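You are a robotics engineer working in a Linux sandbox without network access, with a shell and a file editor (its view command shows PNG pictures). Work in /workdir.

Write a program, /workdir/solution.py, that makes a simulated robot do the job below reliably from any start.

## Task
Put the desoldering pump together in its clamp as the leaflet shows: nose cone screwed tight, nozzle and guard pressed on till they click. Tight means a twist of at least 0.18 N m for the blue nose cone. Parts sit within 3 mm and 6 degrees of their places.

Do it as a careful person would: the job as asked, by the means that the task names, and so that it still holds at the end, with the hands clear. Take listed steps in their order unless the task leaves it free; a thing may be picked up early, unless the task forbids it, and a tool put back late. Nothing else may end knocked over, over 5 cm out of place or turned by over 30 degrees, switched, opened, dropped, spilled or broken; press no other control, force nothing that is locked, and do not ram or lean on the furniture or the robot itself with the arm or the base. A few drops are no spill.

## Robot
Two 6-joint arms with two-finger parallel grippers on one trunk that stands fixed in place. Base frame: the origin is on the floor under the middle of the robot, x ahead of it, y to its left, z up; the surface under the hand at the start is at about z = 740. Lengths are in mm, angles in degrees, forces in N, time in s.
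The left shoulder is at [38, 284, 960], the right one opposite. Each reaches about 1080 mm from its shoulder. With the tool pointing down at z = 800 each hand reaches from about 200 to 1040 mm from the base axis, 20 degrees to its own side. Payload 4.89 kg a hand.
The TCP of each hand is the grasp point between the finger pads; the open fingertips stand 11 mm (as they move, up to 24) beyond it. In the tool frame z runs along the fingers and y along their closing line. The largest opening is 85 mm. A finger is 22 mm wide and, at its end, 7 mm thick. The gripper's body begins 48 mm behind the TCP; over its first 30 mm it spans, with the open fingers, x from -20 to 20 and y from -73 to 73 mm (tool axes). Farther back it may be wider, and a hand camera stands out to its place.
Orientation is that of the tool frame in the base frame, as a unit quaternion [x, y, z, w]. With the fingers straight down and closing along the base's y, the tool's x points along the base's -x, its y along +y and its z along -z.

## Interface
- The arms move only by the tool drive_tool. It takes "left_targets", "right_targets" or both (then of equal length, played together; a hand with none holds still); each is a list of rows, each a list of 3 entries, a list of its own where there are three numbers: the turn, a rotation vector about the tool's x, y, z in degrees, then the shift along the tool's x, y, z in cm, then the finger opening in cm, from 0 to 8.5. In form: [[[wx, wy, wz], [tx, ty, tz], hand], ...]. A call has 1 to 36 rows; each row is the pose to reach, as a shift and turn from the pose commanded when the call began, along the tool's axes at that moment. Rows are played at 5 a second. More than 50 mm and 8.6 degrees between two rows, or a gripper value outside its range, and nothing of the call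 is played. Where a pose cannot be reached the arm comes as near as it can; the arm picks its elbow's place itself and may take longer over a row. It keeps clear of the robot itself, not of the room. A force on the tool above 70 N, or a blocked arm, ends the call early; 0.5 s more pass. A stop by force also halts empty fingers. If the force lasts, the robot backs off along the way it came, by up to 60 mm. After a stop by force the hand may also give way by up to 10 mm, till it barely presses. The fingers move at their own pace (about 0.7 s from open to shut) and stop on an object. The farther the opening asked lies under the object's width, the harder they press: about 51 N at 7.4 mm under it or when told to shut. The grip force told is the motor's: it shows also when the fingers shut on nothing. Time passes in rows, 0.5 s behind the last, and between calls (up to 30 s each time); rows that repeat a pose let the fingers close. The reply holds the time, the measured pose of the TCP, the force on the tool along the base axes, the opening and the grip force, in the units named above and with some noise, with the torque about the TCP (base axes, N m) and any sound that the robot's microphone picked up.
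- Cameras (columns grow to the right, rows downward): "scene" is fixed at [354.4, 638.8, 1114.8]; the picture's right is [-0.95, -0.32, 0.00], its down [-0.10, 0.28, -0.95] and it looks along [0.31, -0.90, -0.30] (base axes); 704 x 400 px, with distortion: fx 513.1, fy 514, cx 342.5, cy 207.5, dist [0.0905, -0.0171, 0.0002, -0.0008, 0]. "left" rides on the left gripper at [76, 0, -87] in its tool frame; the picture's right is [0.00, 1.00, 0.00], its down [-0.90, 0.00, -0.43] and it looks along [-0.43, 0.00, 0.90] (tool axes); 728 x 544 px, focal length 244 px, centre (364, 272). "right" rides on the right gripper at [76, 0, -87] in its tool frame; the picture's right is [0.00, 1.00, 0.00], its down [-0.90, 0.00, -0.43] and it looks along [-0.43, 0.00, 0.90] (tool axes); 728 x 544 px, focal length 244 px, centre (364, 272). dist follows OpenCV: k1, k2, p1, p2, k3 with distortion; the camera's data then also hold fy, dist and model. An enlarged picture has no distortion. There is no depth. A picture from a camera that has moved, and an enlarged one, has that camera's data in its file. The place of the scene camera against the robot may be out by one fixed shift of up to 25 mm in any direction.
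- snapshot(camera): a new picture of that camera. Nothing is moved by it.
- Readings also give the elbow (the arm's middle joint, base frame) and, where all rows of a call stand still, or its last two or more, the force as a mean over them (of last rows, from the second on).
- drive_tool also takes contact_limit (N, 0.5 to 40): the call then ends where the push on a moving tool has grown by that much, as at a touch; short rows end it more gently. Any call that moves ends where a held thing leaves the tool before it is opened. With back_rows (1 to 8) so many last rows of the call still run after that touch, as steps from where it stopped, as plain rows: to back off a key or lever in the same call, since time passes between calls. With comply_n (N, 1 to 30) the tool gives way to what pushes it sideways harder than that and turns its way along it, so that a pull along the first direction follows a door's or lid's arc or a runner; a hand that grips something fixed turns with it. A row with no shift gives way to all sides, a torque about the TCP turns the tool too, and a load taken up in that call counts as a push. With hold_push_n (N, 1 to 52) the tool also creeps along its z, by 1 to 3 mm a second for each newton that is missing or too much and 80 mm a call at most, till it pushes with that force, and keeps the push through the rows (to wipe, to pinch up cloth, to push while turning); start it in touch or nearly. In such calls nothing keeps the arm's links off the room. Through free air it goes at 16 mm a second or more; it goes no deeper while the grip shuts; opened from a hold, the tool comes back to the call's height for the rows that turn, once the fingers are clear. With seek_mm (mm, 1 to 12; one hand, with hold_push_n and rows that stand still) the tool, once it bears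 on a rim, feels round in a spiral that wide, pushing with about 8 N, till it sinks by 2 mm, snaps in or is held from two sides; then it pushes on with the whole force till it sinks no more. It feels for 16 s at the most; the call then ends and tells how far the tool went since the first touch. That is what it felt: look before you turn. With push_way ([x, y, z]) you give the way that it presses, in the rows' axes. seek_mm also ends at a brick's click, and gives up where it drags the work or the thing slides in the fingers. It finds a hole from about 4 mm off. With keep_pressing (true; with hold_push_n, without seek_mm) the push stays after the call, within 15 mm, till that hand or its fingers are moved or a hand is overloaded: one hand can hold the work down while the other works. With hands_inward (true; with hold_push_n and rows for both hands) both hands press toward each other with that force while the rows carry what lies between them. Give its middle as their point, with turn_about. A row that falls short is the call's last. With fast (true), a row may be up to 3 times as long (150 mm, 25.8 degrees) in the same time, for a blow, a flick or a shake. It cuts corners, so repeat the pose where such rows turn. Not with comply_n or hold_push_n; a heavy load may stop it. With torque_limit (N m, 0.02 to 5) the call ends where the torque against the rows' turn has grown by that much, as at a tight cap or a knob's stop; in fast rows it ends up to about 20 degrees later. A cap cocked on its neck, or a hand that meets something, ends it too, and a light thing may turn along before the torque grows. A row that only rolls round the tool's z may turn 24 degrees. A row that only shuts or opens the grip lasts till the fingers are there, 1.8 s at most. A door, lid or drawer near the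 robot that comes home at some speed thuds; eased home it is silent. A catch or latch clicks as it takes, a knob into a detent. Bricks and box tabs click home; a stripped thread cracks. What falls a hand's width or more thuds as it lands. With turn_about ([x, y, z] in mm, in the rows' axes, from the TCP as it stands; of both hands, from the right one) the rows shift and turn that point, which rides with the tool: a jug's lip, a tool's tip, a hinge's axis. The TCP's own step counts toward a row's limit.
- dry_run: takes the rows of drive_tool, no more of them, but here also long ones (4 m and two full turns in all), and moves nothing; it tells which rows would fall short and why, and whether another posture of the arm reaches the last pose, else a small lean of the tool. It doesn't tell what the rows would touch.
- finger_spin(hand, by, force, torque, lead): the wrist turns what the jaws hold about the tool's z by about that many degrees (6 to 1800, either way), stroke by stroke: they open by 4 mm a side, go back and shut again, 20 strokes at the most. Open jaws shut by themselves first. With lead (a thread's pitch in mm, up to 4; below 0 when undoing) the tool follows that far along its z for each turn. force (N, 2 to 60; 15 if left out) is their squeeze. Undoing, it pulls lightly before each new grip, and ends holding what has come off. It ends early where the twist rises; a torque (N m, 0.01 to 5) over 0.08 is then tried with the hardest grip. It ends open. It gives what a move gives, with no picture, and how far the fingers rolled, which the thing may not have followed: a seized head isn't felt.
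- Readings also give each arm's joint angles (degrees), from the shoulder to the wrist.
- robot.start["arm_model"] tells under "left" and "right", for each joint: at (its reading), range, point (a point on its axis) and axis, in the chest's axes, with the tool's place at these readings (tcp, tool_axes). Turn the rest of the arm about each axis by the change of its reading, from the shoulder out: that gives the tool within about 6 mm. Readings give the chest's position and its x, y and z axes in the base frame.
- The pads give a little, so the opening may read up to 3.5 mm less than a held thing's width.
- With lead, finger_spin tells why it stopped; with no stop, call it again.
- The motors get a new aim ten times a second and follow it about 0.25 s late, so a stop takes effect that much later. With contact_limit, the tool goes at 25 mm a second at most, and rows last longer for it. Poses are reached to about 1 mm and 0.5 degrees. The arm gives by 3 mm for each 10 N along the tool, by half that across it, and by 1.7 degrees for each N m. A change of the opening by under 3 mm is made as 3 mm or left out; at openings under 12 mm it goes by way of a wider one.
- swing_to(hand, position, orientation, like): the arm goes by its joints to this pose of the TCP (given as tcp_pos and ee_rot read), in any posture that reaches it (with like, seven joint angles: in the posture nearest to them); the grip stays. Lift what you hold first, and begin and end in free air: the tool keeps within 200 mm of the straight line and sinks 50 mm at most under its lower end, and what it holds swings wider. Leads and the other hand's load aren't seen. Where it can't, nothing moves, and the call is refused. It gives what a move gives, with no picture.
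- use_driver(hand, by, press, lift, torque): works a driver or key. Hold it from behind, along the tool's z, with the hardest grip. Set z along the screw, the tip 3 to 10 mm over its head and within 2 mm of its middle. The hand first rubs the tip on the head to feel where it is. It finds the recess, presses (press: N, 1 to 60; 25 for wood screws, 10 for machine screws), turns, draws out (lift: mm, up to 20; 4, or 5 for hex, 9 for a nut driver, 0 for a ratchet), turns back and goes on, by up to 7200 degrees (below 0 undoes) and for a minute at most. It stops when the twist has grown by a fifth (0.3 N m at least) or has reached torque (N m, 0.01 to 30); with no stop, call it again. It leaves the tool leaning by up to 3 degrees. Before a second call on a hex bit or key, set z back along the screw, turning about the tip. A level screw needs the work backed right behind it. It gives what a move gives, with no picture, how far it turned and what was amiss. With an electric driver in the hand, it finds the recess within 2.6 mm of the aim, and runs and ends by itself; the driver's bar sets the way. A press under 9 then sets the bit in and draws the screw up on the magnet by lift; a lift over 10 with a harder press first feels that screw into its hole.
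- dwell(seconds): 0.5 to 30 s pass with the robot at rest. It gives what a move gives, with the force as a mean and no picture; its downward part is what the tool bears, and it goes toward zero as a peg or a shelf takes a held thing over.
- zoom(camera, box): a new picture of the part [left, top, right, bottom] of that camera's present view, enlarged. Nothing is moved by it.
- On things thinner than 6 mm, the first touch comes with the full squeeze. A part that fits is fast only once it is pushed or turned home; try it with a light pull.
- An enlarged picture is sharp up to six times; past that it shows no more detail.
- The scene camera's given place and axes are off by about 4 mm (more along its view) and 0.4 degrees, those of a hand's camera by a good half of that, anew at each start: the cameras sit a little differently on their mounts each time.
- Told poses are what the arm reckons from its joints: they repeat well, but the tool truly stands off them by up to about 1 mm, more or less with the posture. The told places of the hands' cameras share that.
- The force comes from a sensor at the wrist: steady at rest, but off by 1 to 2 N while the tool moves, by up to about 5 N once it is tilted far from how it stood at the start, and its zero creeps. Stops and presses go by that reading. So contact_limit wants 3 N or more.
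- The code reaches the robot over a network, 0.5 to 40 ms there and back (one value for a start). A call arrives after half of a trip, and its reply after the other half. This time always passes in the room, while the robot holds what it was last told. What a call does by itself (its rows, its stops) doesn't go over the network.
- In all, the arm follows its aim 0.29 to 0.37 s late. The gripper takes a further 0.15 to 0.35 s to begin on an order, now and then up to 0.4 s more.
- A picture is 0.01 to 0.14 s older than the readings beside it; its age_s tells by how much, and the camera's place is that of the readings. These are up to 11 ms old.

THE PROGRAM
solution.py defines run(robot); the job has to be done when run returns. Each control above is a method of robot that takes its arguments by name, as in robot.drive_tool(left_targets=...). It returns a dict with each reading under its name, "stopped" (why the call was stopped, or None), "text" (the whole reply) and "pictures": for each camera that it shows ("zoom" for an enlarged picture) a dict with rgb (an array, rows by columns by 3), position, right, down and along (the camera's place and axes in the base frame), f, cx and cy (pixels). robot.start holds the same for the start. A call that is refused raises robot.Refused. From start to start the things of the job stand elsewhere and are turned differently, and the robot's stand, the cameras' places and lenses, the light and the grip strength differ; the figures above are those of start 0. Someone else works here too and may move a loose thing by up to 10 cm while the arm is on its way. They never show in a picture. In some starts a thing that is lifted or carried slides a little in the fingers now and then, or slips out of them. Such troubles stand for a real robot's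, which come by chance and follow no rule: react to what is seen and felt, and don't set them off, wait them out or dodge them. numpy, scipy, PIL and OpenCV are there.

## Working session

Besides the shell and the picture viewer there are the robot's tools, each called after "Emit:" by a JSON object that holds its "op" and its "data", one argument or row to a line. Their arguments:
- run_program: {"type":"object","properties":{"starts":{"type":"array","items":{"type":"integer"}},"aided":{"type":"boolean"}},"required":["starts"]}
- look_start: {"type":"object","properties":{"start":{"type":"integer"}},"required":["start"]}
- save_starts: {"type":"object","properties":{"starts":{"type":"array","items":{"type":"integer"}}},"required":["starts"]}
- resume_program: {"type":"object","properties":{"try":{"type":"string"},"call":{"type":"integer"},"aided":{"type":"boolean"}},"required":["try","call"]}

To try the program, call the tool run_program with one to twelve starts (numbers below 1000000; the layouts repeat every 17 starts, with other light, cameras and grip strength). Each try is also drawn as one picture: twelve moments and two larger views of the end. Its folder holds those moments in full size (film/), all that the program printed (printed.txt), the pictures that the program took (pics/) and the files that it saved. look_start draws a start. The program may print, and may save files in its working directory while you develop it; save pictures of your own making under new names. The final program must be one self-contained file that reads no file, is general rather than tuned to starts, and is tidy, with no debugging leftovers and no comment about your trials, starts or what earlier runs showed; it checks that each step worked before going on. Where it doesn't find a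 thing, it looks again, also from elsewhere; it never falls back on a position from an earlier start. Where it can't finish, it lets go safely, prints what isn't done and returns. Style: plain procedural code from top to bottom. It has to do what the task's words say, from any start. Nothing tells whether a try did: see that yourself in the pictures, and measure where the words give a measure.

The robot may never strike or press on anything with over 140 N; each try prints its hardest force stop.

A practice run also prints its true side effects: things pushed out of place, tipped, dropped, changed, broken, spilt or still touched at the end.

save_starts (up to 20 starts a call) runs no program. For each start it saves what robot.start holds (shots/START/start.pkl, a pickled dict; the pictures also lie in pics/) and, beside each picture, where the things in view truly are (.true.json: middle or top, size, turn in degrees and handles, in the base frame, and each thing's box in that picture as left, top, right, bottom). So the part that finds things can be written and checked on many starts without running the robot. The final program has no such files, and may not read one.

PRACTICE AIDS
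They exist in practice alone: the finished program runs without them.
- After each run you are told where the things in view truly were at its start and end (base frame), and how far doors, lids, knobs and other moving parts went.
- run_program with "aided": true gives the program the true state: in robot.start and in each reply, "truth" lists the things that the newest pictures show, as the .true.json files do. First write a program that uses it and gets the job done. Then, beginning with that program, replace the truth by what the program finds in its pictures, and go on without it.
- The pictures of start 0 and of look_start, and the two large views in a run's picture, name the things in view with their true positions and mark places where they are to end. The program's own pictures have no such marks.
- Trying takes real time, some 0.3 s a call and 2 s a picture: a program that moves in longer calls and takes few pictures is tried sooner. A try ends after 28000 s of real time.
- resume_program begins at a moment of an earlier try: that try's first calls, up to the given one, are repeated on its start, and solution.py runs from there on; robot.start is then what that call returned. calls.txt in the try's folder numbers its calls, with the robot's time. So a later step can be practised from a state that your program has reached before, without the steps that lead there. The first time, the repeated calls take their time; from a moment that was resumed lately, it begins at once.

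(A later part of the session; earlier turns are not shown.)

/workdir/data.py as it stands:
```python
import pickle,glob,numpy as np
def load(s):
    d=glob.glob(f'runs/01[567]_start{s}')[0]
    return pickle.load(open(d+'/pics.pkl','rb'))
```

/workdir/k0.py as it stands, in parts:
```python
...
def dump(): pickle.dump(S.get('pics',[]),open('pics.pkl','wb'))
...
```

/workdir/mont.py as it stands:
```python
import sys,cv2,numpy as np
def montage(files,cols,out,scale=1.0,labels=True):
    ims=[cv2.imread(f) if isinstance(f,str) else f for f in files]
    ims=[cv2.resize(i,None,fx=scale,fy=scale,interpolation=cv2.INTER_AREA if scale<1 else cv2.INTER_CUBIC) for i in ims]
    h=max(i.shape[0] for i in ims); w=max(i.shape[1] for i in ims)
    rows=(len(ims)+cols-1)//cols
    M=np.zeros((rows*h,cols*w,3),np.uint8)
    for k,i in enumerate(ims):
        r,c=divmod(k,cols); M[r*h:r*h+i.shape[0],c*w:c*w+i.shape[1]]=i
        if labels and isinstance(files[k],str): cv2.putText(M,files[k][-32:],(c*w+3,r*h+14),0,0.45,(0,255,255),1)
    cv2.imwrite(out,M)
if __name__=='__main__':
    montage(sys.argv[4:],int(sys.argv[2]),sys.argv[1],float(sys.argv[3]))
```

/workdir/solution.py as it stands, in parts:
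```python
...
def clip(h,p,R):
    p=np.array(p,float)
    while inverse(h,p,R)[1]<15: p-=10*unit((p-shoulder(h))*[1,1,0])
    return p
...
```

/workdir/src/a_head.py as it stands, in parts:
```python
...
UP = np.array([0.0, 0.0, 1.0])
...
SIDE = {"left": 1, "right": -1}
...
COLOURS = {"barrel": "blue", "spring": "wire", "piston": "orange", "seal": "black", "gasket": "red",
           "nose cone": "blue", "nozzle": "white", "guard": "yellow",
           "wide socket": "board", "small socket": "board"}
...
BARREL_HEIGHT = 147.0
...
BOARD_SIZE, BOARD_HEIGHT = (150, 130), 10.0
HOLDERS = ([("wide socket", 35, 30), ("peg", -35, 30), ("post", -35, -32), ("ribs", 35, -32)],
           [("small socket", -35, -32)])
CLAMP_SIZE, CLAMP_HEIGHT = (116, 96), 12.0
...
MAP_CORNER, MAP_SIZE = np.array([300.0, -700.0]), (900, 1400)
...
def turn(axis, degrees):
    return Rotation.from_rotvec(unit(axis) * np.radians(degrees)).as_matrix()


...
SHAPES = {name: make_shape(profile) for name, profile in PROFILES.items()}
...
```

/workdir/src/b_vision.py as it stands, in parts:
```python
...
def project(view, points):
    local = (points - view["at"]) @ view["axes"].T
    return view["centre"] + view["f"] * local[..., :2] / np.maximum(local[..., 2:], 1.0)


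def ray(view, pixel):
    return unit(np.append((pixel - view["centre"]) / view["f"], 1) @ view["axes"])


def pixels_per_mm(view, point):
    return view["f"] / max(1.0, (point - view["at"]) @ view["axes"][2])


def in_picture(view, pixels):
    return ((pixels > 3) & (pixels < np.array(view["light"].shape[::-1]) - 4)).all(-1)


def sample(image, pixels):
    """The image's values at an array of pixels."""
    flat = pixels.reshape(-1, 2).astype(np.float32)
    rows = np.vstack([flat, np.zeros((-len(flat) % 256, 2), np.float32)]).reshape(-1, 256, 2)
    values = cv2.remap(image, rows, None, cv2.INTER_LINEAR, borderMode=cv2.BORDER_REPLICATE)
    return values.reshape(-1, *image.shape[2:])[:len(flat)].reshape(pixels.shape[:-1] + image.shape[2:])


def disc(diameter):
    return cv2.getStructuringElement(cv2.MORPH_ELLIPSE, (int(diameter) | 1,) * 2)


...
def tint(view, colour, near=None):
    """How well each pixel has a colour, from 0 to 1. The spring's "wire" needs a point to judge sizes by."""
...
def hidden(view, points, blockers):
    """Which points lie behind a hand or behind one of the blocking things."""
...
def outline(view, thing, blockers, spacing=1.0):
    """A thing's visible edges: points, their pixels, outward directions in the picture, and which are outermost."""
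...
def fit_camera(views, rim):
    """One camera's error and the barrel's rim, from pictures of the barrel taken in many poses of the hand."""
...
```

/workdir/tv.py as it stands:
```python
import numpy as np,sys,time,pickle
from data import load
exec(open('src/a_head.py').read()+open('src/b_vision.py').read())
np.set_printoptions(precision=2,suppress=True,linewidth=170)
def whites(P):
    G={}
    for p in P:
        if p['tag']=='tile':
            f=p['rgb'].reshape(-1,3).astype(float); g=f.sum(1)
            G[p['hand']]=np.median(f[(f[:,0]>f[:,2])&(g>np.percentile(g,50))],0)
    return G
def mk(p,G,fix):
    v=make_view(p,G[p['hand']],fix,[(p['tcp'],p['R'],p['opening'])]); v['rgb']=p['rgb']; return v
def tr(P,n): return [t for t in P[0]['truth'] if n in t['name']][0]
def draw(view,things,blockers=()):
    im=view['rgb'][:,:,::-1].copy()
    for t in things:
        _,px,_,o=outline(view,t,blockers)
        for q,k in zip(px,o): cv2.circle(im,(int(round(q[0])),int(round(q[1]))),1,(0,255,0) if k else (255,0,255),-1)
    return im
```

View /workdir/v/a.png

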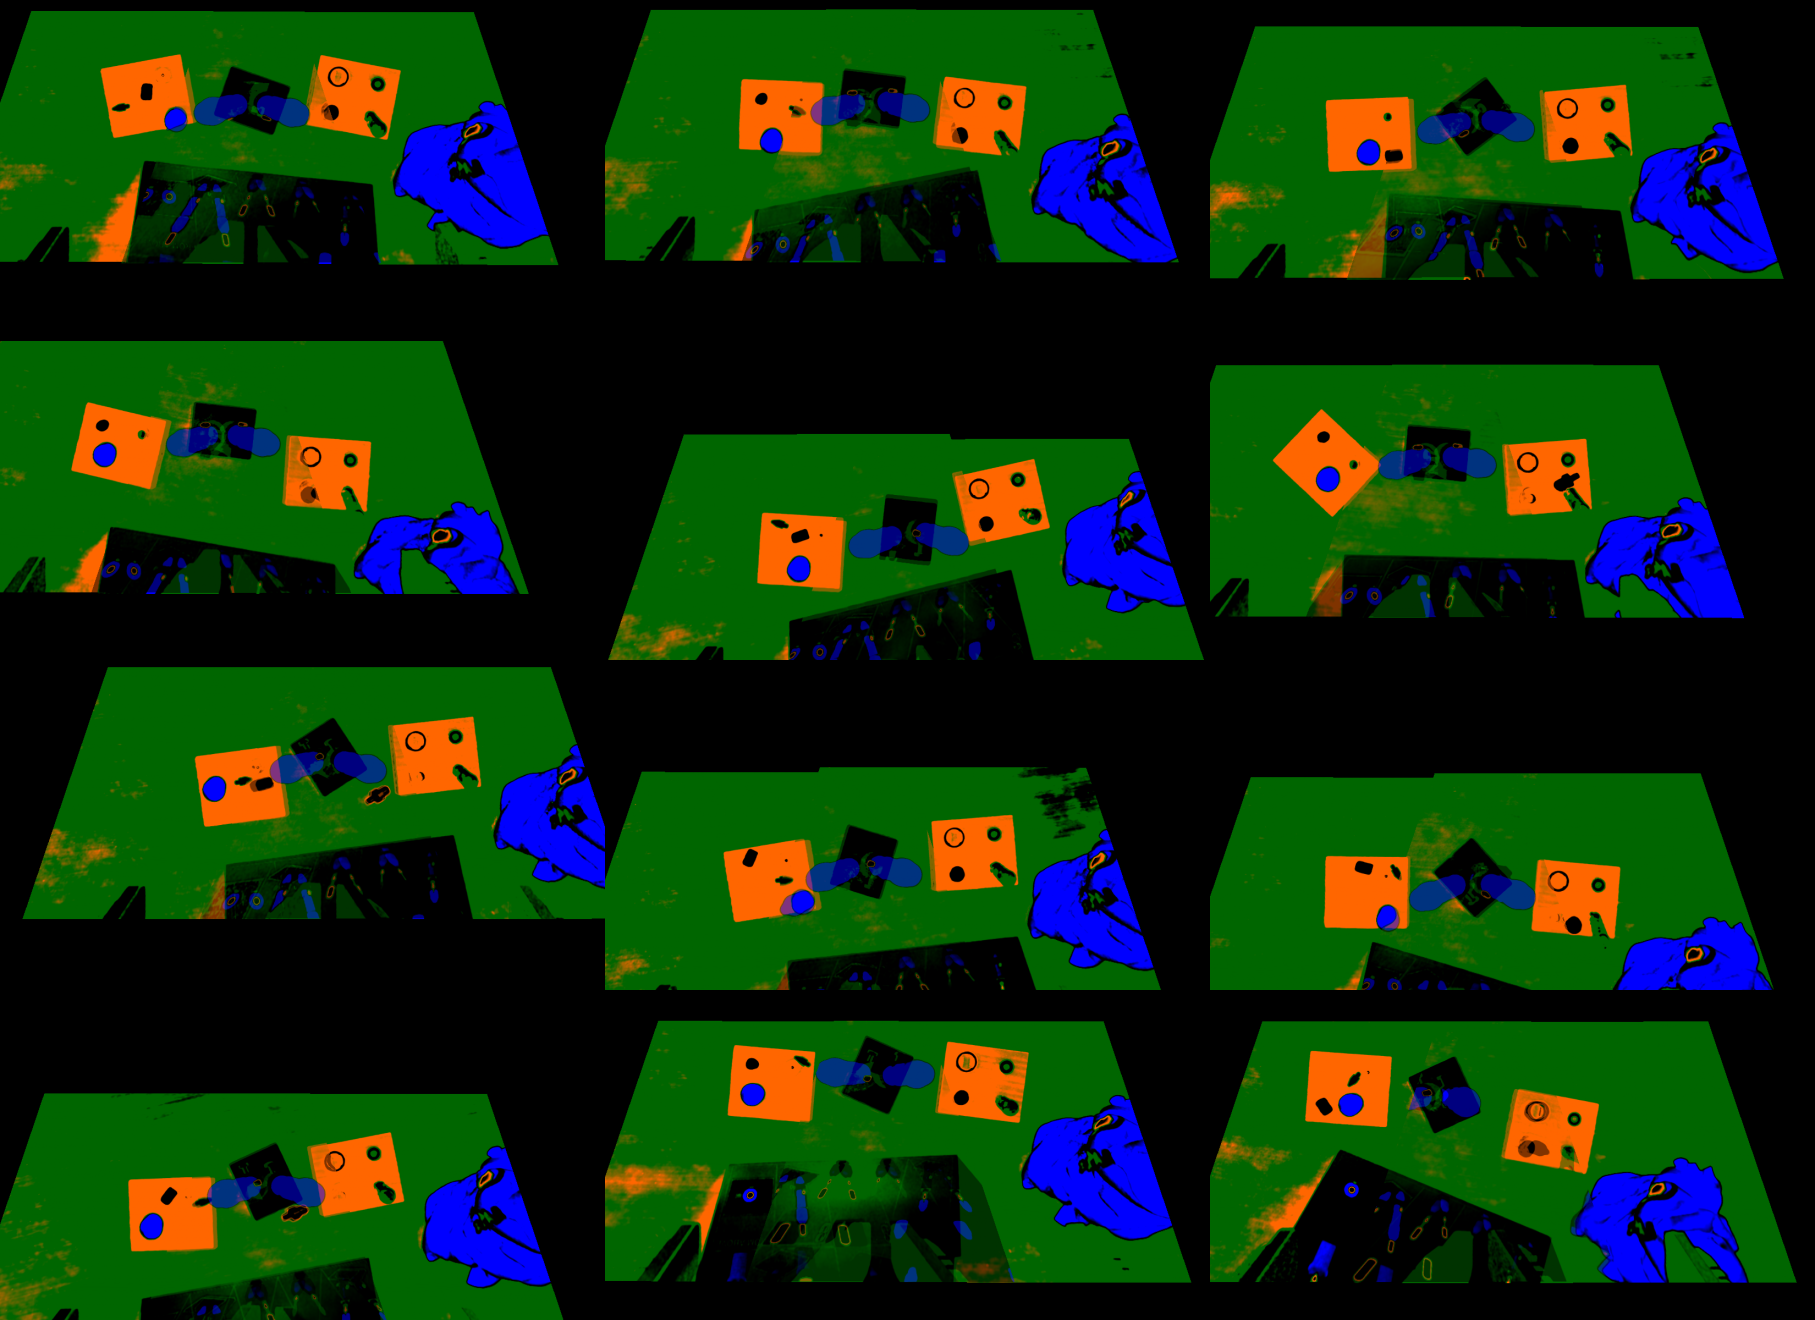

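```bash
cd /workdir && cat > src/c_map.py <<'E'

# ---------------------------------------------------------------- the table as a whole

def map_points(height, step=1):
    x, y = np.meshgrid(np.arange(0, MAP_SIZE[0], step), np.arange(0, MAP_SIZE[1], step), indexing="ij")
    return np.dstack([x + MAP_CORNER[0], y + MAP_CORNER[1], np.full(x.shape, height)])


def map_values(field, points):
    return sample(field, (points[..., :2] - MAP_CORNER)[..., ::-1])


def mean_tint(views, colour, points):
    """A colour's share at the points, as a mean over the views that show them (0.0 where none does)."""
    total, count = 0.0, 0.01
    for view in views:
        pixels = project(view, points)
        seen = in_picture(view, pixels)
        total, count = total + seen * sample(tint(view, colour), pixels), count + seen
    return (total / count).astype(np.float32)


def spot_barrel(views, table):
    """Where a blue column stands on a dark foot with bare table round it: the score and the column's rim."""
    places = map_points(table, 4)
    column = np.mean([mean_tint(views, "blue", places + UP * height) for height in (85, 100, 115, 130)], 0)
    foot, around = [cv2.filter2D(mean_tint(views, colour, places + UP * CLAMP_HEIGHT), -1, ring / ring.sum())
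                    for colour, ring in (("black", disc(24) * 1.0), ("wood", disc(46) - np.pad(disc(38), 4) * 1.0))]
    scores = cv2.GaussianBlur(column, (0, 0), 2) * foot * around
    best = np.unravel_index(scores.argmax(), scores.shape)
    return scores[best], places[best] + UP * BARREL_HEIGHT


def fit_rectangle(field, size, centre, reach):
    """Fit a rectangle round a bright patch of a map: the score, its centre and its turn."""
    along = np.linspace(-0.9, 0.9, 19)
    border = np.vstack([np.column_stack([along, 0 * along + side])[:, ::flip] for side in (-1, 1) for flip in (-1, 1)])
    inward = -border * (abs(border) == 1)
    border, yaw = border * size / 2, 0.0
    for reach, span, band in ((reach, 90, 5), (min(reach, 3), 4, 2)):
        steps = np.linspace(-reach, reach, 13 if reach else 1)
        shifts = centre + np.stack(np.meshgrid(steps, steps), -1).reshape(-1, 1, 2)
        smooth, tries = cv2.GaussianBlur(field, (0, 0), band / 1.5), []
        for trial in yaw + np.linspace(-span, span, 49):
            within, without = [map_values(smooth, shifts + (border + side * inward) @ turn(UP, trial)[:2, :2].T)
                               for side in (band, -band)]
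            scores = (within - without).mean(1)
            tries.append((scores.max(), shifts[scores.argmax(), 0], trial))
        score, centre, yaw = max(tries, key=lambda entry: entry[0])
    return score, centre, yaw


def holders_on(kind, centre, yaw, top):
    return [(name, np.r_[centre, top] + turn(UP, yaw) @ [x, y, 0], UP) for name, x, y in HOLDERS[kind]]


def find_boards(views, table):
    """The boards as (centre, turn, holders). The sockets tell which board is which and how it is turned."""
    top = table + BOARD_HEIGHT
    field, readings = mean_tint(views, "board", map_points(top)), []
    for _ in HOLDERS:
        share = cv2.blur(field, (141, 141))
        start = np.unravel_index(share.argmax(), share.shape) + MAP_CORNER
        score, centre, yaw = fit_rectangle(field, BOARD_SIZE, start, 18)
        cv2.fillPoly(field, [rectangle_cells(centre, yaw, np.add(BOARD_SIZE, 8))], 0)
        if score > 0.25:
            options = [[(centre, way, holders_on(kind, centre, way, top)) for way in (yaw, yaw + 180)]
                       for kind in range(len(HOLDERS))]
            readings.append([max(((socket_score(views, board[2][0]), board) for board in ways), key=lambda entry: entry[0])
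                             for ways in options])
    kinds = max(itertools.permutations(range(len(HOLDERS)), len(readings)),
                key=lambda kinds: sum(reading[kind][0] for reading, kind in zip(readings, kinds)))
    return [reading[kind][1] for reading, kind in zip(readings, kinds)]


def socket_score(views, socket):
    """How strong the picture's edges are round a socket's outside."""
    scores = [0.0]
    for view in views:
        points, pixels, outward, _ = outline(view, socket, ())
        outer = np.linalg.norm((points - socket[1])[:, :2], axis=1) > SHAPES[socket[0]]["radius"] - 1
        if outer.sum() > 60:
            shifts = np.array(list(itertools.product((-2, -1, 0, 1, 2), repeat=2)))[:, None]
            within, without = [sample(view["light"], shifts + (pixels + side * outward)[outer]) for side in (-1.5, 1.5)]
            scores.append(np.minimum(abs(within - without), 0.2).mean(1).max())
    return max(scores)


def rectangle_cells(centre, yaw, size):
    corners = np.array([(-1, -1), (-1, 1), (1, 1), (1, -1)]) * size / 2 @ turn(UP, yaw)[:2, :2].T + centre
    return np.round(corners - MAP_CORNER)[:, ::-1].astype(np.int32)


def spot_part(views, name, table, rim):
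    """Places where patches of a part's colour and size lie on the table, the most likely one first."""
    shape, spots = SHAPES[name], []
    least, most = sorted([np.pi * shape["radius"] ** 2, 2 * shape["radius"] * shape["high"]])
    height = table + BOARD_HEIGHT + min(shape["high"] / 2 + 5, 30)
    for view in views:
        near = view["at"] + view["axes"][2] * (height - view["at"][2]) / view["axes"][2, 2]
        mask = (tint(view, COLOURS[name], near) > 0.5).astype(np.uint8)
        ends = np.round(project(view, np.array([rim + UP * 30, rim - UP * 135]))).astype(int).tolist()
        cv2.line(mask, *ends, 0, int(42 * pixels_per_mm(view, rim)))
        mask = cv2.morphologyEx(mask, cv2.MORPH_CLOSE, disc(3))
        count, labels, stats, centres = cv2.connectedComponentsWithStats(mask)
        for label in range(1, count):
            sight = ray(view, centres[label])
            place = view["at"] + sight * (height - view["at"][2]) / min(sight[2], -0.1)
            area = stats[label, cv2.CC_STAT_AREA] / pixels_per_mm(view, place) ** 2
            if 0.15 * least < area < 2.5 * most and not hidden(view, place[None], ())[0]:
                patch = (labels == label).astype(np.uint8)
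                around = cv2.dilate(patch, disc(25)) > cv2.dilate(patch, disc(9))
                ground = 1.0 if np.linalg.norm((place - rim)[:2]) < 75 and name != "seal" else tint(view, "wood")[around].mean()
                spots.append((min(1, area / (0.6 * least)) * (0.1 + ground) * tint(view, COLOURS[name])[patch > 0].mean(), place))
    spots.sort(key=lambda entry: -entry[0])
    return spots
E
sed -i "s#open('src/b_vision.py').read())#open('src/b_vision.py').read()+open('src/c_map.py').read())#" tv.py
cat > t5.py <<'E'
from tv import *
from multiprocessing import Pool
import os
STARTS=list(range(34,51))+[51,52,54,55,57,59,60,62,65]
def cal(s):
    P=load(s); G=whites(P); out={}
    B=np.array([*tr(P,'barrel')['centre'][:2],887.])
    for h in SIDE:
        vs=[mk(p,G,np.zeros(6)) for p in P if p['tag']=='cal' and p['hand']==h]
        out[h]=fit_camera(vs,B+[3,-4,0])
    return out
TAG={'spring':'spring','orange':'piston','seal':'seal','gasket':'gasket','cone':'nose cone','white':'nozzle','guard':'guard'}
def one(s):
    P=load(s); G=whites(P)
    v0=[mk(p,G,np.zeros(6)) for p in P if p['tag']=='tile']
    vs=[mk(p,G,FIX[s][p['hand']][0]) for p in P if p['tag']=='tile']
    B=np.array([*tr(P,'barrel')['centre'][:2],887.])
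    t=time.time(); sc,rim=spot_barrel(v0,740); txt='%d barrel %.2f %s'%(s,sc,rim-B)
    sc,_,yaw=fit_rectangle(1-mean_tint(vs,'wood',map_points(750)),CLAMP_SIZE,B[:2],0)
    txt+=' clamp %.2f %.1f'%(sc,(yaw-tr(P,'barrel')['yaw']+90)%180-90)
    for c,yaw,hs in find_boards(vs,740):
        T=tr(P,'piston rest' if len(hs)>1 else 'nozzle rest')
        txt+=' | %d %s %.1f'%(len(hs),c-T['centre'][:2],(yaw-T['yaw']+180)%360-180)
    txt+=' %.1fs\n    '%(time.time()-t)
    for tag,name in TAG.items():
        c=np.array(tr(P,tag)['centre']); sp=spot_part(vs,name,740,B)
        d=[np.linalg.norm((p-c)[:2]) for _,p in sp]
        good=[i for i,x in enumerate(d) if x<25]; bad=[sp[i][0] for i,x in enumerate(d) if x>=25]
        txt+=' %s:%s/%.2f'%(name[:6],'#%d %.2f d%.0f'%(good[0],sp[good[0]][0],d[good[0]]) if good else 'NONE',max(bad+[0]))
    return txt
if __name__=='__main__':
    cv2.setNumThreads(1)
    FIX=pickle.load(open('fix.pkl','rb'))
    if 'cal' in sys.argv:
        old=FIX; FIX=dict(zip(STARTS,Pool(2).map(cal,STARTS))); pickle.dump(FIX,open('fix.pkl','wb'))
        print(max(abs(FIX[s][h][0]-old[s][h][0]).max() for s in old for h in SIDE))
    print('\n'.join(Pool(2).map(one,STARTS)))
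E
time python3 t5.py cal
```

```text
0.1119609225688496
34 barrel 0.67 [-2.  6.  0.] clamp 0.63 0.2 | 1 [-1.   0.5] 0.2 | 4 [ 0. -1.] 0.2 1.3s
     spring:#0 0.22 d9/0.10 piston:#0 1.07 d1/0.00 seal:#0 1.06 d1/0.70 gasket:#0 1.07 d12/0.29 nose c:#0 0.99 d3/0.29 nozzle:#0 1.06 d5/0.89 guard:#0 1.09 d2/0.62
35 barrel 0.60 [-3.  4.  0.] clamp 0.50 0.7 | 1 [ 1.  -1.5] -0.4 | 4 [-0.5 -2. ] -0.2 1.0s
     spring:NONE/0.10 piston:#0 1.07 d2/0.51 seal:#0 1.05 d2/0.64 gasket:#0 1.05 d2/0.46 nose c:#0 1.02 d2/0.19 nozzle:#0 1.06 d1/1.00 guard:#0 1.08 d1/0.36
36 barrel 0.70 [0. 0. 0.] clamp 0.53 0.1 | 1 [-1.  1.] 0.3 | 4 [-0.5 -1. ] 0.2 1.1s
     spring:NONE/0.12 piston:#0 1.07 d1/0.00 seal:#0 1.04 d1/0.88 gasket:#0 1.06 d1/0.31 nose c:#0 1.08 d11/0.04 nozzle:#0 1.04 d7/0.91 guard:#0 1.07 d7/0.08
37 barrel 0.65 [ 2. -2.  0.] clamp 0.57 0.0 | 4 [  24.  -395.5] 177.6 | 1 [-22.5 394. ] 3.1 1.2s
     spring:NONE/0.10 piston:#0 1.07 d1/0.11 seal:#0 1.05 d1/0.60 gasket:#0 1.05 d2/0.47 nose c:#0 1.03 d3/0.09 nozzle:#0 1.02 d1/0.96 guard:#0 1.07 d2/0.14
38 barrel 0.72 [3. 3. 0.] clamp 0.68 0.3 | 4 [ -51.5 -383.5] 170.5 | 1 [ 51.5 386. ] 9.9 1.1s
     spring:#0 0.81 d7/0.09 piston:#0 1.07 d1/0.10 seal:#0 1.06 d3/0.47 gasket:#0 1.06 d1/0.47 nose c:#0 1.06 d5/0.14 nozzle:#0 1.04 d2/0.90 guard:#0 1.08 d2/0.08
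39 barrel 0.70 [ 0. -3.  0.] clamp 0.63 -0.6 | 1 [ 1.5 -1.5] 0.4 | 4 [ 1.5 -2.5] -0.3 1.0s
     spring:#0 0.72 d9/0.09 piston:#0 1.06 d3/0.00 seal:#0 1.05 d1/0.86 gasket:#0 1.06 d1/0.43 nose c:#0 1.08 d6/0.11 nozzle:#0 1.07 d4/1.03 guard:#0 1.08 d16/0.12
40 barrel 0.70 [ 0. -1.  0.] clamp 0.55 0.2 | 4 [0. 0.] -0.2 | 1 [-4.   0.5] 0.2 0.8s
     spring:NONE/0.26 piston:#0 1.07 d1/0.23 seal:#0 1.06 d3/0.66 gasket:#0 1.05 d2/0.42 nose c:#0 1.09 d11/0.05 nozzle:#0 1.05 d8/1.00 guard:#0 1.08 d7/0.00
41 barrel 0.57 [-6.  2.  0.] clamp 0.54 0.2 | 4 [   0. -386.] -177.8 | 1 [ -1.  384.5] -2.5 1.0s
     spring:#0 0.76 d4/0.67 piston:#0 1.06 d1/0.09 seal:#1 1.06 d2/1.07 gasket:#0 1.06 d2/0.31 nose c:#0 0.96 d3/0.20 nozzle:#0 1.06 d1/1.02 guard:#0 1.08 d1/0.52
42 barrel 0.69 [0. 4. 0.] clamp 0.66 0.2 | 4 [-1.5  0. ] 0.4 | 1 [0. 1.] -0.3 0.8s
     spring:#0 0.69 d16/0.00 piston:#0 1.02 d4/0.50 seal:#0 1.07 d1/0.51 gasket:#0 1.06 d1/0.44 nose c:#0 1.05 d4/0.05 nozzle:#0 1.04 d2/0.77 guard:#0 1.08 d1/0.06
43 barrel 0.71 [-2. -2.  0.] clamp 0.67 0.2 | 1 [-0.5 -1.5] 0.7 | 4 [-0.5 -3. ] 0.7 1.2s
     spring:#0 0.60 d19/0.24 piston:#0 1.04 d6/0.24 seal:#0 1.06 d1/0.60 gasket:#0 1.06 d1/0.41 nose c:#0 1.07 d10/0.17 nozzle:#0 1.06 d4/0.66 guard:#0 1.07 d4/0.15
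44 barrel 0.67 [-2. -1.  0.] clamp 0.53 -0.4 | 4 [-1.  0.] -0.1 | 1 [-1.   1.5] 0.3 1.1s
     spring:NONE/0.00 piston:#0 1.07 d1/0.15 seal:#0 1.06 d0/0.65 gasket:#0 1.05 d1/0.43 nose c:#0 1.03 d5/0.04 nozzle:#0 1.05 d3/0.92 guard:#0 1.08 d2/0.04
45 barrel 0.61 [-5. -1.  0.] clamp 0.62 0.5 | 4 [-1.5 -1. ] -0.2 | 1 [-1.5 -1. ] 0.1 1.0s
     spring:NONE/0.00 piston:#0 1.08 d0/0.14 seal:#0 1.06 d2/0.63 gasket:#0 1.05 d1/0.09 nose c:#0 1.08 d8/0.07 nozzle:#0 1.06 d7/1.05 guard:#0 1.08 d4/0.00
46 barrel 0.65 [-1.  0.  0.] clamp 0.62 0.4 | 1 [1. 0.] -0.1 | 4 [-1.   0.5] 0.4 1.1s
     spring:#1 0.15 d9/0.85 piston:#0 1.08 d1/0.10 seal:#0 1.06 d0/0.67 gasket:#0 1.05 d1/0.40 nose c:#0 1.02 d2/0.13 nozzle:#0 1.06 d2/0.91 guard:#0 1.08 d2/0.10
47 barrel 0.40 [-10.  -7.   0.] clamp 0.55 0.6 | 1 [-4.  0.] 1.0 | 4 [-4.  -1.5] 0.6 1.0s
     spring:NONE/0.64 piston:#0 1.07 d7/0.25 seal:#0 1.06 d2/0.79 gasket:#0 1.05 d2/0.53 nose c:#0 1.04 d12/0.00 nozzle:#0 1.07 d9/1.05 guard:#0 1.08 d7/0.00
48 barrel 0.63 [-5. -2.  0.] clamp 0.52 -0.4 | 4 [-2.5 -1.5] -0.1 | 1 [-3.  1.] 0.2 0.9s
     spring:NONE/0.58 piston:#0 1.07 d21/0.34 seal:#0 1.05 d1/0.64 gasket:#0 1.05 d1/1.03 nose c:#0 1.08 d9/0.04 nozzle:#0 1.06 d9/0.94 guard:#0 1.07 d7/0.00
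49 barrel 0.71 [ 0. -1.  0.] clamp 0.52 0.1 | 4 [ 0.5 -1. ] 0.0 | 1 [ 0.  -0.5] -0.2 0.9s
     spring:NONE/0.00 piston:#0 1.07 d1/0.20 seal:#0 1.06 d2/0.64 gasket:#0 1.06 d2/0.41 nose c:#0 1.07 d7/0.04 nozzle:#0 1.02 d0/0.91 guard:#0 1.06 d1/0.00
50 barrel 0.75 [2. 0. 0.] clamp 0.61 0.1 | 1 [0.5 0. ] -0.2 | 4 [-0.5 -2. ] -0.2 0.8s
     spring:#1 0.14 d4/0.33 piston:#0 1.07 d1/0.07 seal:#0 1.06 d3/0.62 gasket:#0 1.05 d4/0.44 nose c:#0 1.05 d4/0.05 nozzle:#0 1.07 d6/1.00 guard:#0 1.08 d2/0.05
51 barrel 0.65 [-2. -2.  0.] clamp 0.58 0.4 | 1 [-0.5  0.5] 0.4 | 4 [ 0.  -0.5] -0.2 0.9s
     spring:NONE/0.45 piston:#0 1.07 d1/0.12 seal:#0 1.06 d0/0.55 gasket:#0 1.06 d1/0.43 nose c:#0 0.99 d3/0.37 nozzle:#0 1.06 d4/1.01 guard:#0 1.08 d1/0.44
52 barrel 0.63 [-3.  4.  0.] clamp 0.51 0.7 | 1 [0.  0.5] -0.4 | 4 [ 0.  -1.5] -0.2 0.9s
     spring:NONE/0.10 piston:#0 1.07 d1/0.22 seal:#0 1.05 d0/0.62 gasket:#0 1.04 d1/0.26 nose c:#0 0.97 d4/0.05 nozzle:#0 1.06 d2/0.97 guard:#0 1.08 d1/0.04
54 barrel 0.63 [-2.  2.  0.] clamp 0.53 -0.3 | 4 [  22.5 -397.5] 177.2 | 1 [-22.5 394. ] 2.9 0.9s
     spring:NONE/0.27 piston:#0 1.06 d1/0.18 seal:#0 1.04 d1/0.64 gasket:#0 1.05 d1/0.32 nose c:#0 0.99 d4/0.20 nozzle:#1 1.01 d2/1.02 guard:#0 1.08 d12/0.20
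55 barrel 0.63 [-1.  3.  0.] clamp 0.54 0.2 | 4 [ -52.5 -384. ] 170.5 | 1 [ 51.  384.5] 9.9 1.0s
     spring:NONE/0.29 piston:#0 1.06 d1/0.25 seal:#0 1.03 d2/0.60 gasket:#0 1.05 d1/0.10 nose c:#0 0.99 d3/0.06 nozzle:#0 0.99 d2/0.93 guard:#0 1.08 d0/0.05
57 barrel 0.66 [0. 3. 0.] clamp 0.57 -0.5 | 4 [  95. -367.] 163.4 | 1 [-94.5 368.5] 16.4 1.0s
     spring:NONE/0.10 piston:#0 1.07 d1/0.00 seal:#0 1.06 d2/0.24 gasket:#0 1.06 d1/0.40 nose c:#0 1.03 d5/0.08 nozzle:#0 1.07 d4/1.01 guard:#0 1.08 d2/0.25
59 barrel 0.63 [0. 4. 0.] clamp 0.56 0.1 | 4 [-0.5 -1.5] 0.4 | 1 [1. 0.] -0.2 1.0s
     spring:NONE/0.30 piston:#0 1.04 d6/0.23 seal:#0 1.06 d1/0.62 gasket:#0 1.05 d1/0.25 nose c:#0 1.01 d1/0.05 nozzle:#0 1.01 d2/0.86 guard:#0 1.08 d1/0.09
60 barrel 0.65 [ 2. -2.  0.] clamp 0.58 0.2 | 4 [ 0. -1.] 0.3 | 1 [-0.5 -0.5] 0.7 1.1s
     spring:NONE/0.07 piston:#0 1.06 d10/0.17 seal:#0 1.06 d0/0.40 gasket:#0 1.05 d0/0.41 nose c:#0 1.02 d4/0.05 nozzle:#0 1.05 d3/1.01 guard:#0 1.07 d2/0.09
62 barrel 0.67 [-1.  3.  0.] clamp 0.59 0.1 | 1 [ 0.  -0.5] -0.1 | 4 [-0.5  0. ] -0.6 1.0s
     spring:NONE/0.07 piston:#0 1.07 d1/0.12 seal:#0 1.05 d1/0.65 gasket:#0 1.05 d1/0.41 nose c:#0 1.00 d4/0.03 nozzle:#0 1.07 d3/1.00 guard:#0 1.08 d1/0.08
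65 barrel 0.62 [-1.  2.  0.] clamp 0.62 0.2 | 1 [-0.5  0. ] 0.1 | 4 [ 0.5 -0.5] -0.1 0.9s
     spring:#0 0.15 d4/0.10 piston:#0 1.04 d17/0.09 seal:#0 1.05 d0/0.41 gasket:#0 1.06 d13/0.25 nose c:#0 1.01 d4/0.06 nozzle:#0 1.07 d4/1.03 guard:#0 1.08 d2/0.34
real	0m40.775s
user	1m9.257s
sys	0m5.552s
```

```bash
cd /workdir && cat > t6.py <<'E'
from tv import *
from mont import montage
FIX=pickle.load(open('fix.pkl','rb'))
ims=[]
for s in (35,37,44,47,52,57,60,62):
    P=load(s); G=whites(P)
    v=[mk(p,G,FIX[s][p['hand']][0]) for p in P if p['tag']=='tile'][0]
    c=np.array(tr(P,'spring')['centre']); u,w=project(v,c).astype(int); sl=np.s_[max(0,w-60):w+60,max(0,u-60):u+60]
    g=lambda a:np.dstack([np.clip(a[sl]*255,0,255).astype(np.uint8)]*3)
    ims+=[v['rgb'][sl][:,:,::-1].copy(),g(tint(v,'wire',c)),g((v['red']-v['blue'])*4+.5)]
montage(ims,6,'v/a.png',2.2)
E
python3 t6.py
```

```text
(no output)
```

View /workdir/v/a.png

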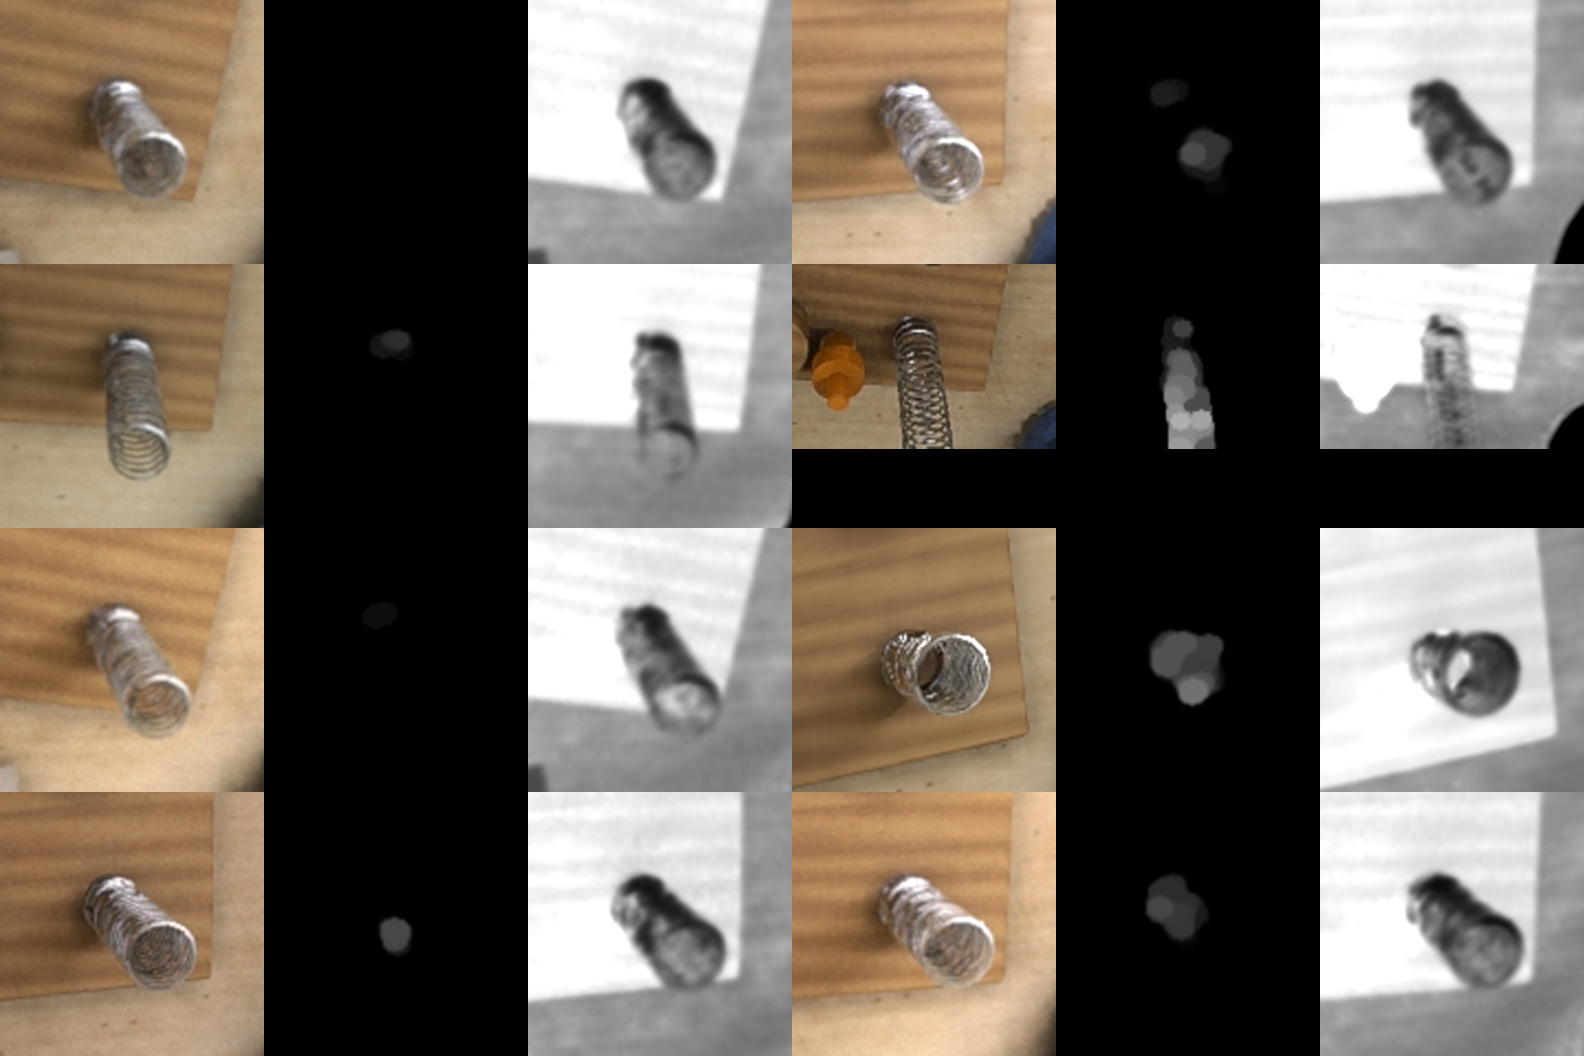

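```bash
cd /workdir && python3 - <<'E'
s=open('src/c_map.py').read()
s=s.replace('''            within, without = [sample(view["light"], shifts + (pixels + side * outward)[outer]) for side in (-1.5, 1.5)]
            scores.append(np.minimum(abs(within - without), 0.2).mean(1).max())
''','''            image = np.dstack([view["light"], tint(view, "board")])
            within, without = [sample(image, shifts + (pixels + side * outward)[outer]) for side in (-1.5, 1.5)]
            steps = np.minimum(abs(within - without)[..., 0], 0.2) * within[..., 1] * without[..., 1]
            scores.append(steps.mean(1).max())
''')
open('src/c_map.py','w').write(s)
E
cat > t7.py <<'E'
from tv import *
from multiprocessing import Pool
FIX=pickle.load(open('fix.pkl','rb'))
def one(s):
    P=load(s); G=whites(P)
    vs=[mk(p,G,FIX[s][p['hand']][0]) for p in P if p['tag']=='tile']
    B=np.array([*tr(P,'barrel')['centre'][:2],887.]); txt='%d '%s
    for n in ('piston rest','nozzle rest'):
        T=tr(P,n); txt+=str(np.array([socket_score(vs,holders_on(k,np.array(T['centre'][:2]),T['yaw']+f,750)[0]) for k in (0,1) for f in (0,180)])*10)
    c=np.array(tr(P,'white')['centre'])
    txt+=str([(round(sc,2),(p-B)[:2].round().tolist()) for sc,p in spot_part(vs,'nozzle',740,B) if np.linalg.norm((p-c)[:2])>25 and sc>.6])
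    return txt
if __name__=='__main__':
    cv2.setNumThreads(1); print('\n'.join(Pool(2).map(one,list(FIX))).replace('np.float64','').replace('np.float32',''))
E
python3 t7.py
```

```text
34 [1.16 0.96 0.54 0.83][0.29 0.72 1.57 0.49][((0.89), [28.0, 217.0]), ((0.66), [30.0, -133.0]), ((0.61), [40.0, 26.0])]
35 [1.11 0.92 0.59 0.58][0.27 0.79 1.44 0.38][((1.0), [68.0, 237.0]), ((0.63), [-108.0, 67.0]), ((0.6), [-46.0, 62.0])]
36 [1.32 0.86 0.75 0.71][0.61 1.05 1.71 0.54][((0.91), [11.0, 213.0]), ((0.72), [227.0, -591.0]), ((0.62), [-200.0, -191.0])]
37 [1.21 0.98 0.56 0.37][0.43 0.83 0.94 0.53][((0.96), [44.0, 247.0]), ((0.72), [-107.0, 354.0]), ((0.7), [-63.0, 403.0]), ((0.66), [-61.0, 436.0]), ((0.63), [-56.0, 354.0]), ((0.63), [-64.0, 334.0]), ((0.62), [-130.0, 311.0]), ((0.6), [-135.0, 384.0])]
38 [1.13 0.93 0.8  0.79][0.23 0.68 1.07 0.21][((0.9), [111.0, 231.0]), ((0.77), [135.0, 230.0]), ((0.75), [-37.0, 33.0]), ((0.64), [-86.0, 97.0]), ((0.61), [-39.0, 112.0]), ((0.61), [2.0, 188.0]), ((0.61), [-108.0, 170.0]), ((0.61), [-32.0, 166.0]), ((0.61), [142.0, 212.0]), ((0.6), [-73.0, 135.0])]
39 [1.31 0.73 0.42 0.47][0.36 0.92 1.6  0.62][((1.03), [17.0, 235.0]), ((0.67), [42.0, 19.0]), ((0.66), [112.0, -141.0]), ((0.61), [-136.0, -41.0])]
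40 [1.24 1.01 0.98 0.64][0.43 0.83 1.72 0.7 ][((1.0), [-44.0, 210.0]), ((0.88), [-4.0, 234.0]), ((0.64), [84.0, -211.0]), ((0.63), [-114.0, 399.0])]
41 [1.12 0.75 0.77 0.14][0.33 0.8  1.79 0.29][((1.02), [51.0, 234.0]), ((0.77), [157.0, -58.0]), ((0.7), [39.0, 11.0]), ((0.69), [247.0, 319.0]), ((0.62), [28.0, -221.0]), ((0.62), [-20.0, 62.0])]
42 [1.65 0.9  0.92 1.17][0.43 0.75 1.29 0.48][((0.77), [78.0, 245.0]), ((0.72), [-20.0, 52.0]), ((0.69), [-98.0, 175.0]), ((0.62), [-112.0, 98.0]), ((0.62), [-33.0, 191.0]), ((0.61), [70.0, 238.0]), ((0.6), [-60.0, 176.0])]
43 [1.7  0.6  0.51 1.03][0.49 0.69 1.62 0.47][((0.66), [-31.0, 32.0]), ((0.64), [40.0, -213.0]), ((0.63), [207.0, 376.0])]
44 [1.24 0.96 0.88 0.68][0.36 1.   1.49 0.7 ][((0.92), [29.0, 203.0]), ((0.86), [57.0, 208.0]), ((0.68), [-32.0, 49.0]), ((0.62), [20.0, -214.0]), ((0.6), [-161.0, 56.0])]
45 [1.37 0.92 0.85 0.8 ][0.42 0.86 1.7  0.49][((1.05), [147.0, 3.0]), ((0.99), [-4.0, 236.0]), ((0.79), [48.0, 252.0]), ((0.75), [19.0, 239.0]), ((0.65), [81.0, -109.0])]
46 [1.09 0.95 0.8  0.69][0.63 0.72 1.54 0.51][((0.91), [99.0, 216.0]), ((0.87), [105.0, 228.0]), ((0.65), [-51.0, 12.0]), ((0.64), [238.0, 223.0]), ((0.61), [-79.0, 160.0])]
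47 [1.56 1.03 1.   1.56][0.38 0.81 1.38 0.49][((1.05), [-336.0, 344.0]), ((0.92), [63.0, 215.0]), ((0.91), [-334.0, 398.0]), ((0.74), [106.0, 223.0]), ((0.71), [41.0, -14.0]), ((0.7), [-110.0, 148.0]), ((0.62), [-152.0, 140.0]), ((0.62), [16.0, 83.0]), ((0.61), [-216.0, 130.0]), ((0.6), [-65.0, 147.0])]
48 [1.6  0.88 0.79 1.37][0.13 0.82 1.81 0.  ][((0.94), [-4.0, 205.0]), ((0.79), [41.0, 215.0]), ((0.64), [-135.0, 362.0]), ((0.63), [-288.0, 312.0]), ((0.61), [-153.0, 401.0]), ((0.61), [-283.0, 315.0])]
49 [1.56 0.97 0.66 0.9 ][0.26 0.98 1.58 0.29][((0.91), [-15.0, 257.0]), ((0.65), [-128.0, 406.0]), ((0.64), [-176.0, 375.0]), ((0.62), [118.0, 321.0])]
50 [1.18 0.8  1.   0.77][0.43 0.7  1.81 0.51][((1.0), [128.0, 231.0]), ((0.76), [184.0, 217.0]), ((0.68), [176.0, 208.0]), ((0.64), [-153.0, 463.0]), ((0.64), [-165.0, 467.0]), ((0.63), [-158.0, 518.0]), ((0.61), [-129.0, 226.0]), ((0.6), [-180.0, 514.0])]
51 [1.27 0.85 0.76 0.84][0.28 0.8  1.49 0.49][((1.01), [35.0, 222.0]), ((0.63), [47.0, -135.0]), ((0.63), [-102.0, 72.0]), ((0.61), [-156.0, 48.0]), ((0.61), [-72.0, 41.0])]
52 [1.22 0.95 0.58 0.47][0.25 0.93 1.75 0.32][((0.97), [71.0, 238.0]), ((0.74), [-46.0, 409.0]), ((0.71), [-116.0, 308.0]), ((0.68), [-146.0, 376.0]), ((0.67), [-39.0, 362.0]), ((0.67), [-119.0, 386.0]), ((0.65), [-47.0, 339.0]), ((0.64), [84.0, -180.0]), ((0.61), [26.0, 438.0])]
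54 [1.33 0.95 0.75 0.45][0.35 1.05 0.98 0.52][((1.02), [42.0, 248.0]), ((0.7), [-133.0, 305.0]), ((0.7), [-136.0, 379.0]), ((0.7), [-59.0, 345.0]), ((0.64), [-158.0, 375.0]), ((0.63), [-54.0, 329.0]), ((0.61), [9.0, 431.0]), ((0.6), [-43.0, 42.0])]
55 [1.31 1.03 0.91 1.  ][0.33 0.97 1.2  0.42][((0.93), [111.0, 235.0]), ((0.89), [139.0, 247.0]), ((0.63), [-88.0, 87.0]), ((0.61), [-9.0, 74.0]), ((0.6), [1.0, 118.0])]
57 [0.81 0.82 0.67 0.22][0.4  1.02 1.6  0.74][((1.01), [-32.0, 225.0])]
59 [1.69 0.98 0.8  1.  ][0.38 0.88 1.33 0.42][((0.86), [77.0, 248.0]), ((0.65), [-105.0, 79.0]), ((0.64), [-136.0, 16.0]), ((0.62), [140.0, 129.0]), ((0.61), [-135.0, -83.0])]
60 [1.83 0.92 0.78 1.  ][0.35 1.08 1.69 0.49][((1.01), [25.0, 243.0]), ((0.63), [-137.0, 58.0]), ((0.63), [-45.0, 31.0]), ((0.62), [-91.0, 83.0]), ((0.6), [-59.0, 58.0])]
62 [1.18 0.83 0.91 0.18][0.41 0.95 1.94 0.45][((1.0), [10.0, 246.0]), ((0.65), [84.0, -105.0]), ((0.63), [82.0, -116.0])]
65 [1.74 0.83 0.52 1.35][0.18 1.04 1.66 0.16][((1.03), [11.0, 214.0]), ((0.85), [-27.0, -28.0]), ((0.75), [-124.0, 8.0]), ((0.68), [76.0, -206.0]), ((0.67), [-89.0, 37.0]), ((0.66), [-127.0, 364.0]), ((0.66), [-43.0, 34.0]), ((0.66), [-124.0, -71.0]), ((0.65), [-130.0, 55.0]), ((0.64), [-144.0, -71.0]), ((0.63), [-102.0, -184.0]), ((0.63), [-133.0, 395.0]), ((0.63), [-89.0, -163.0])]
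```

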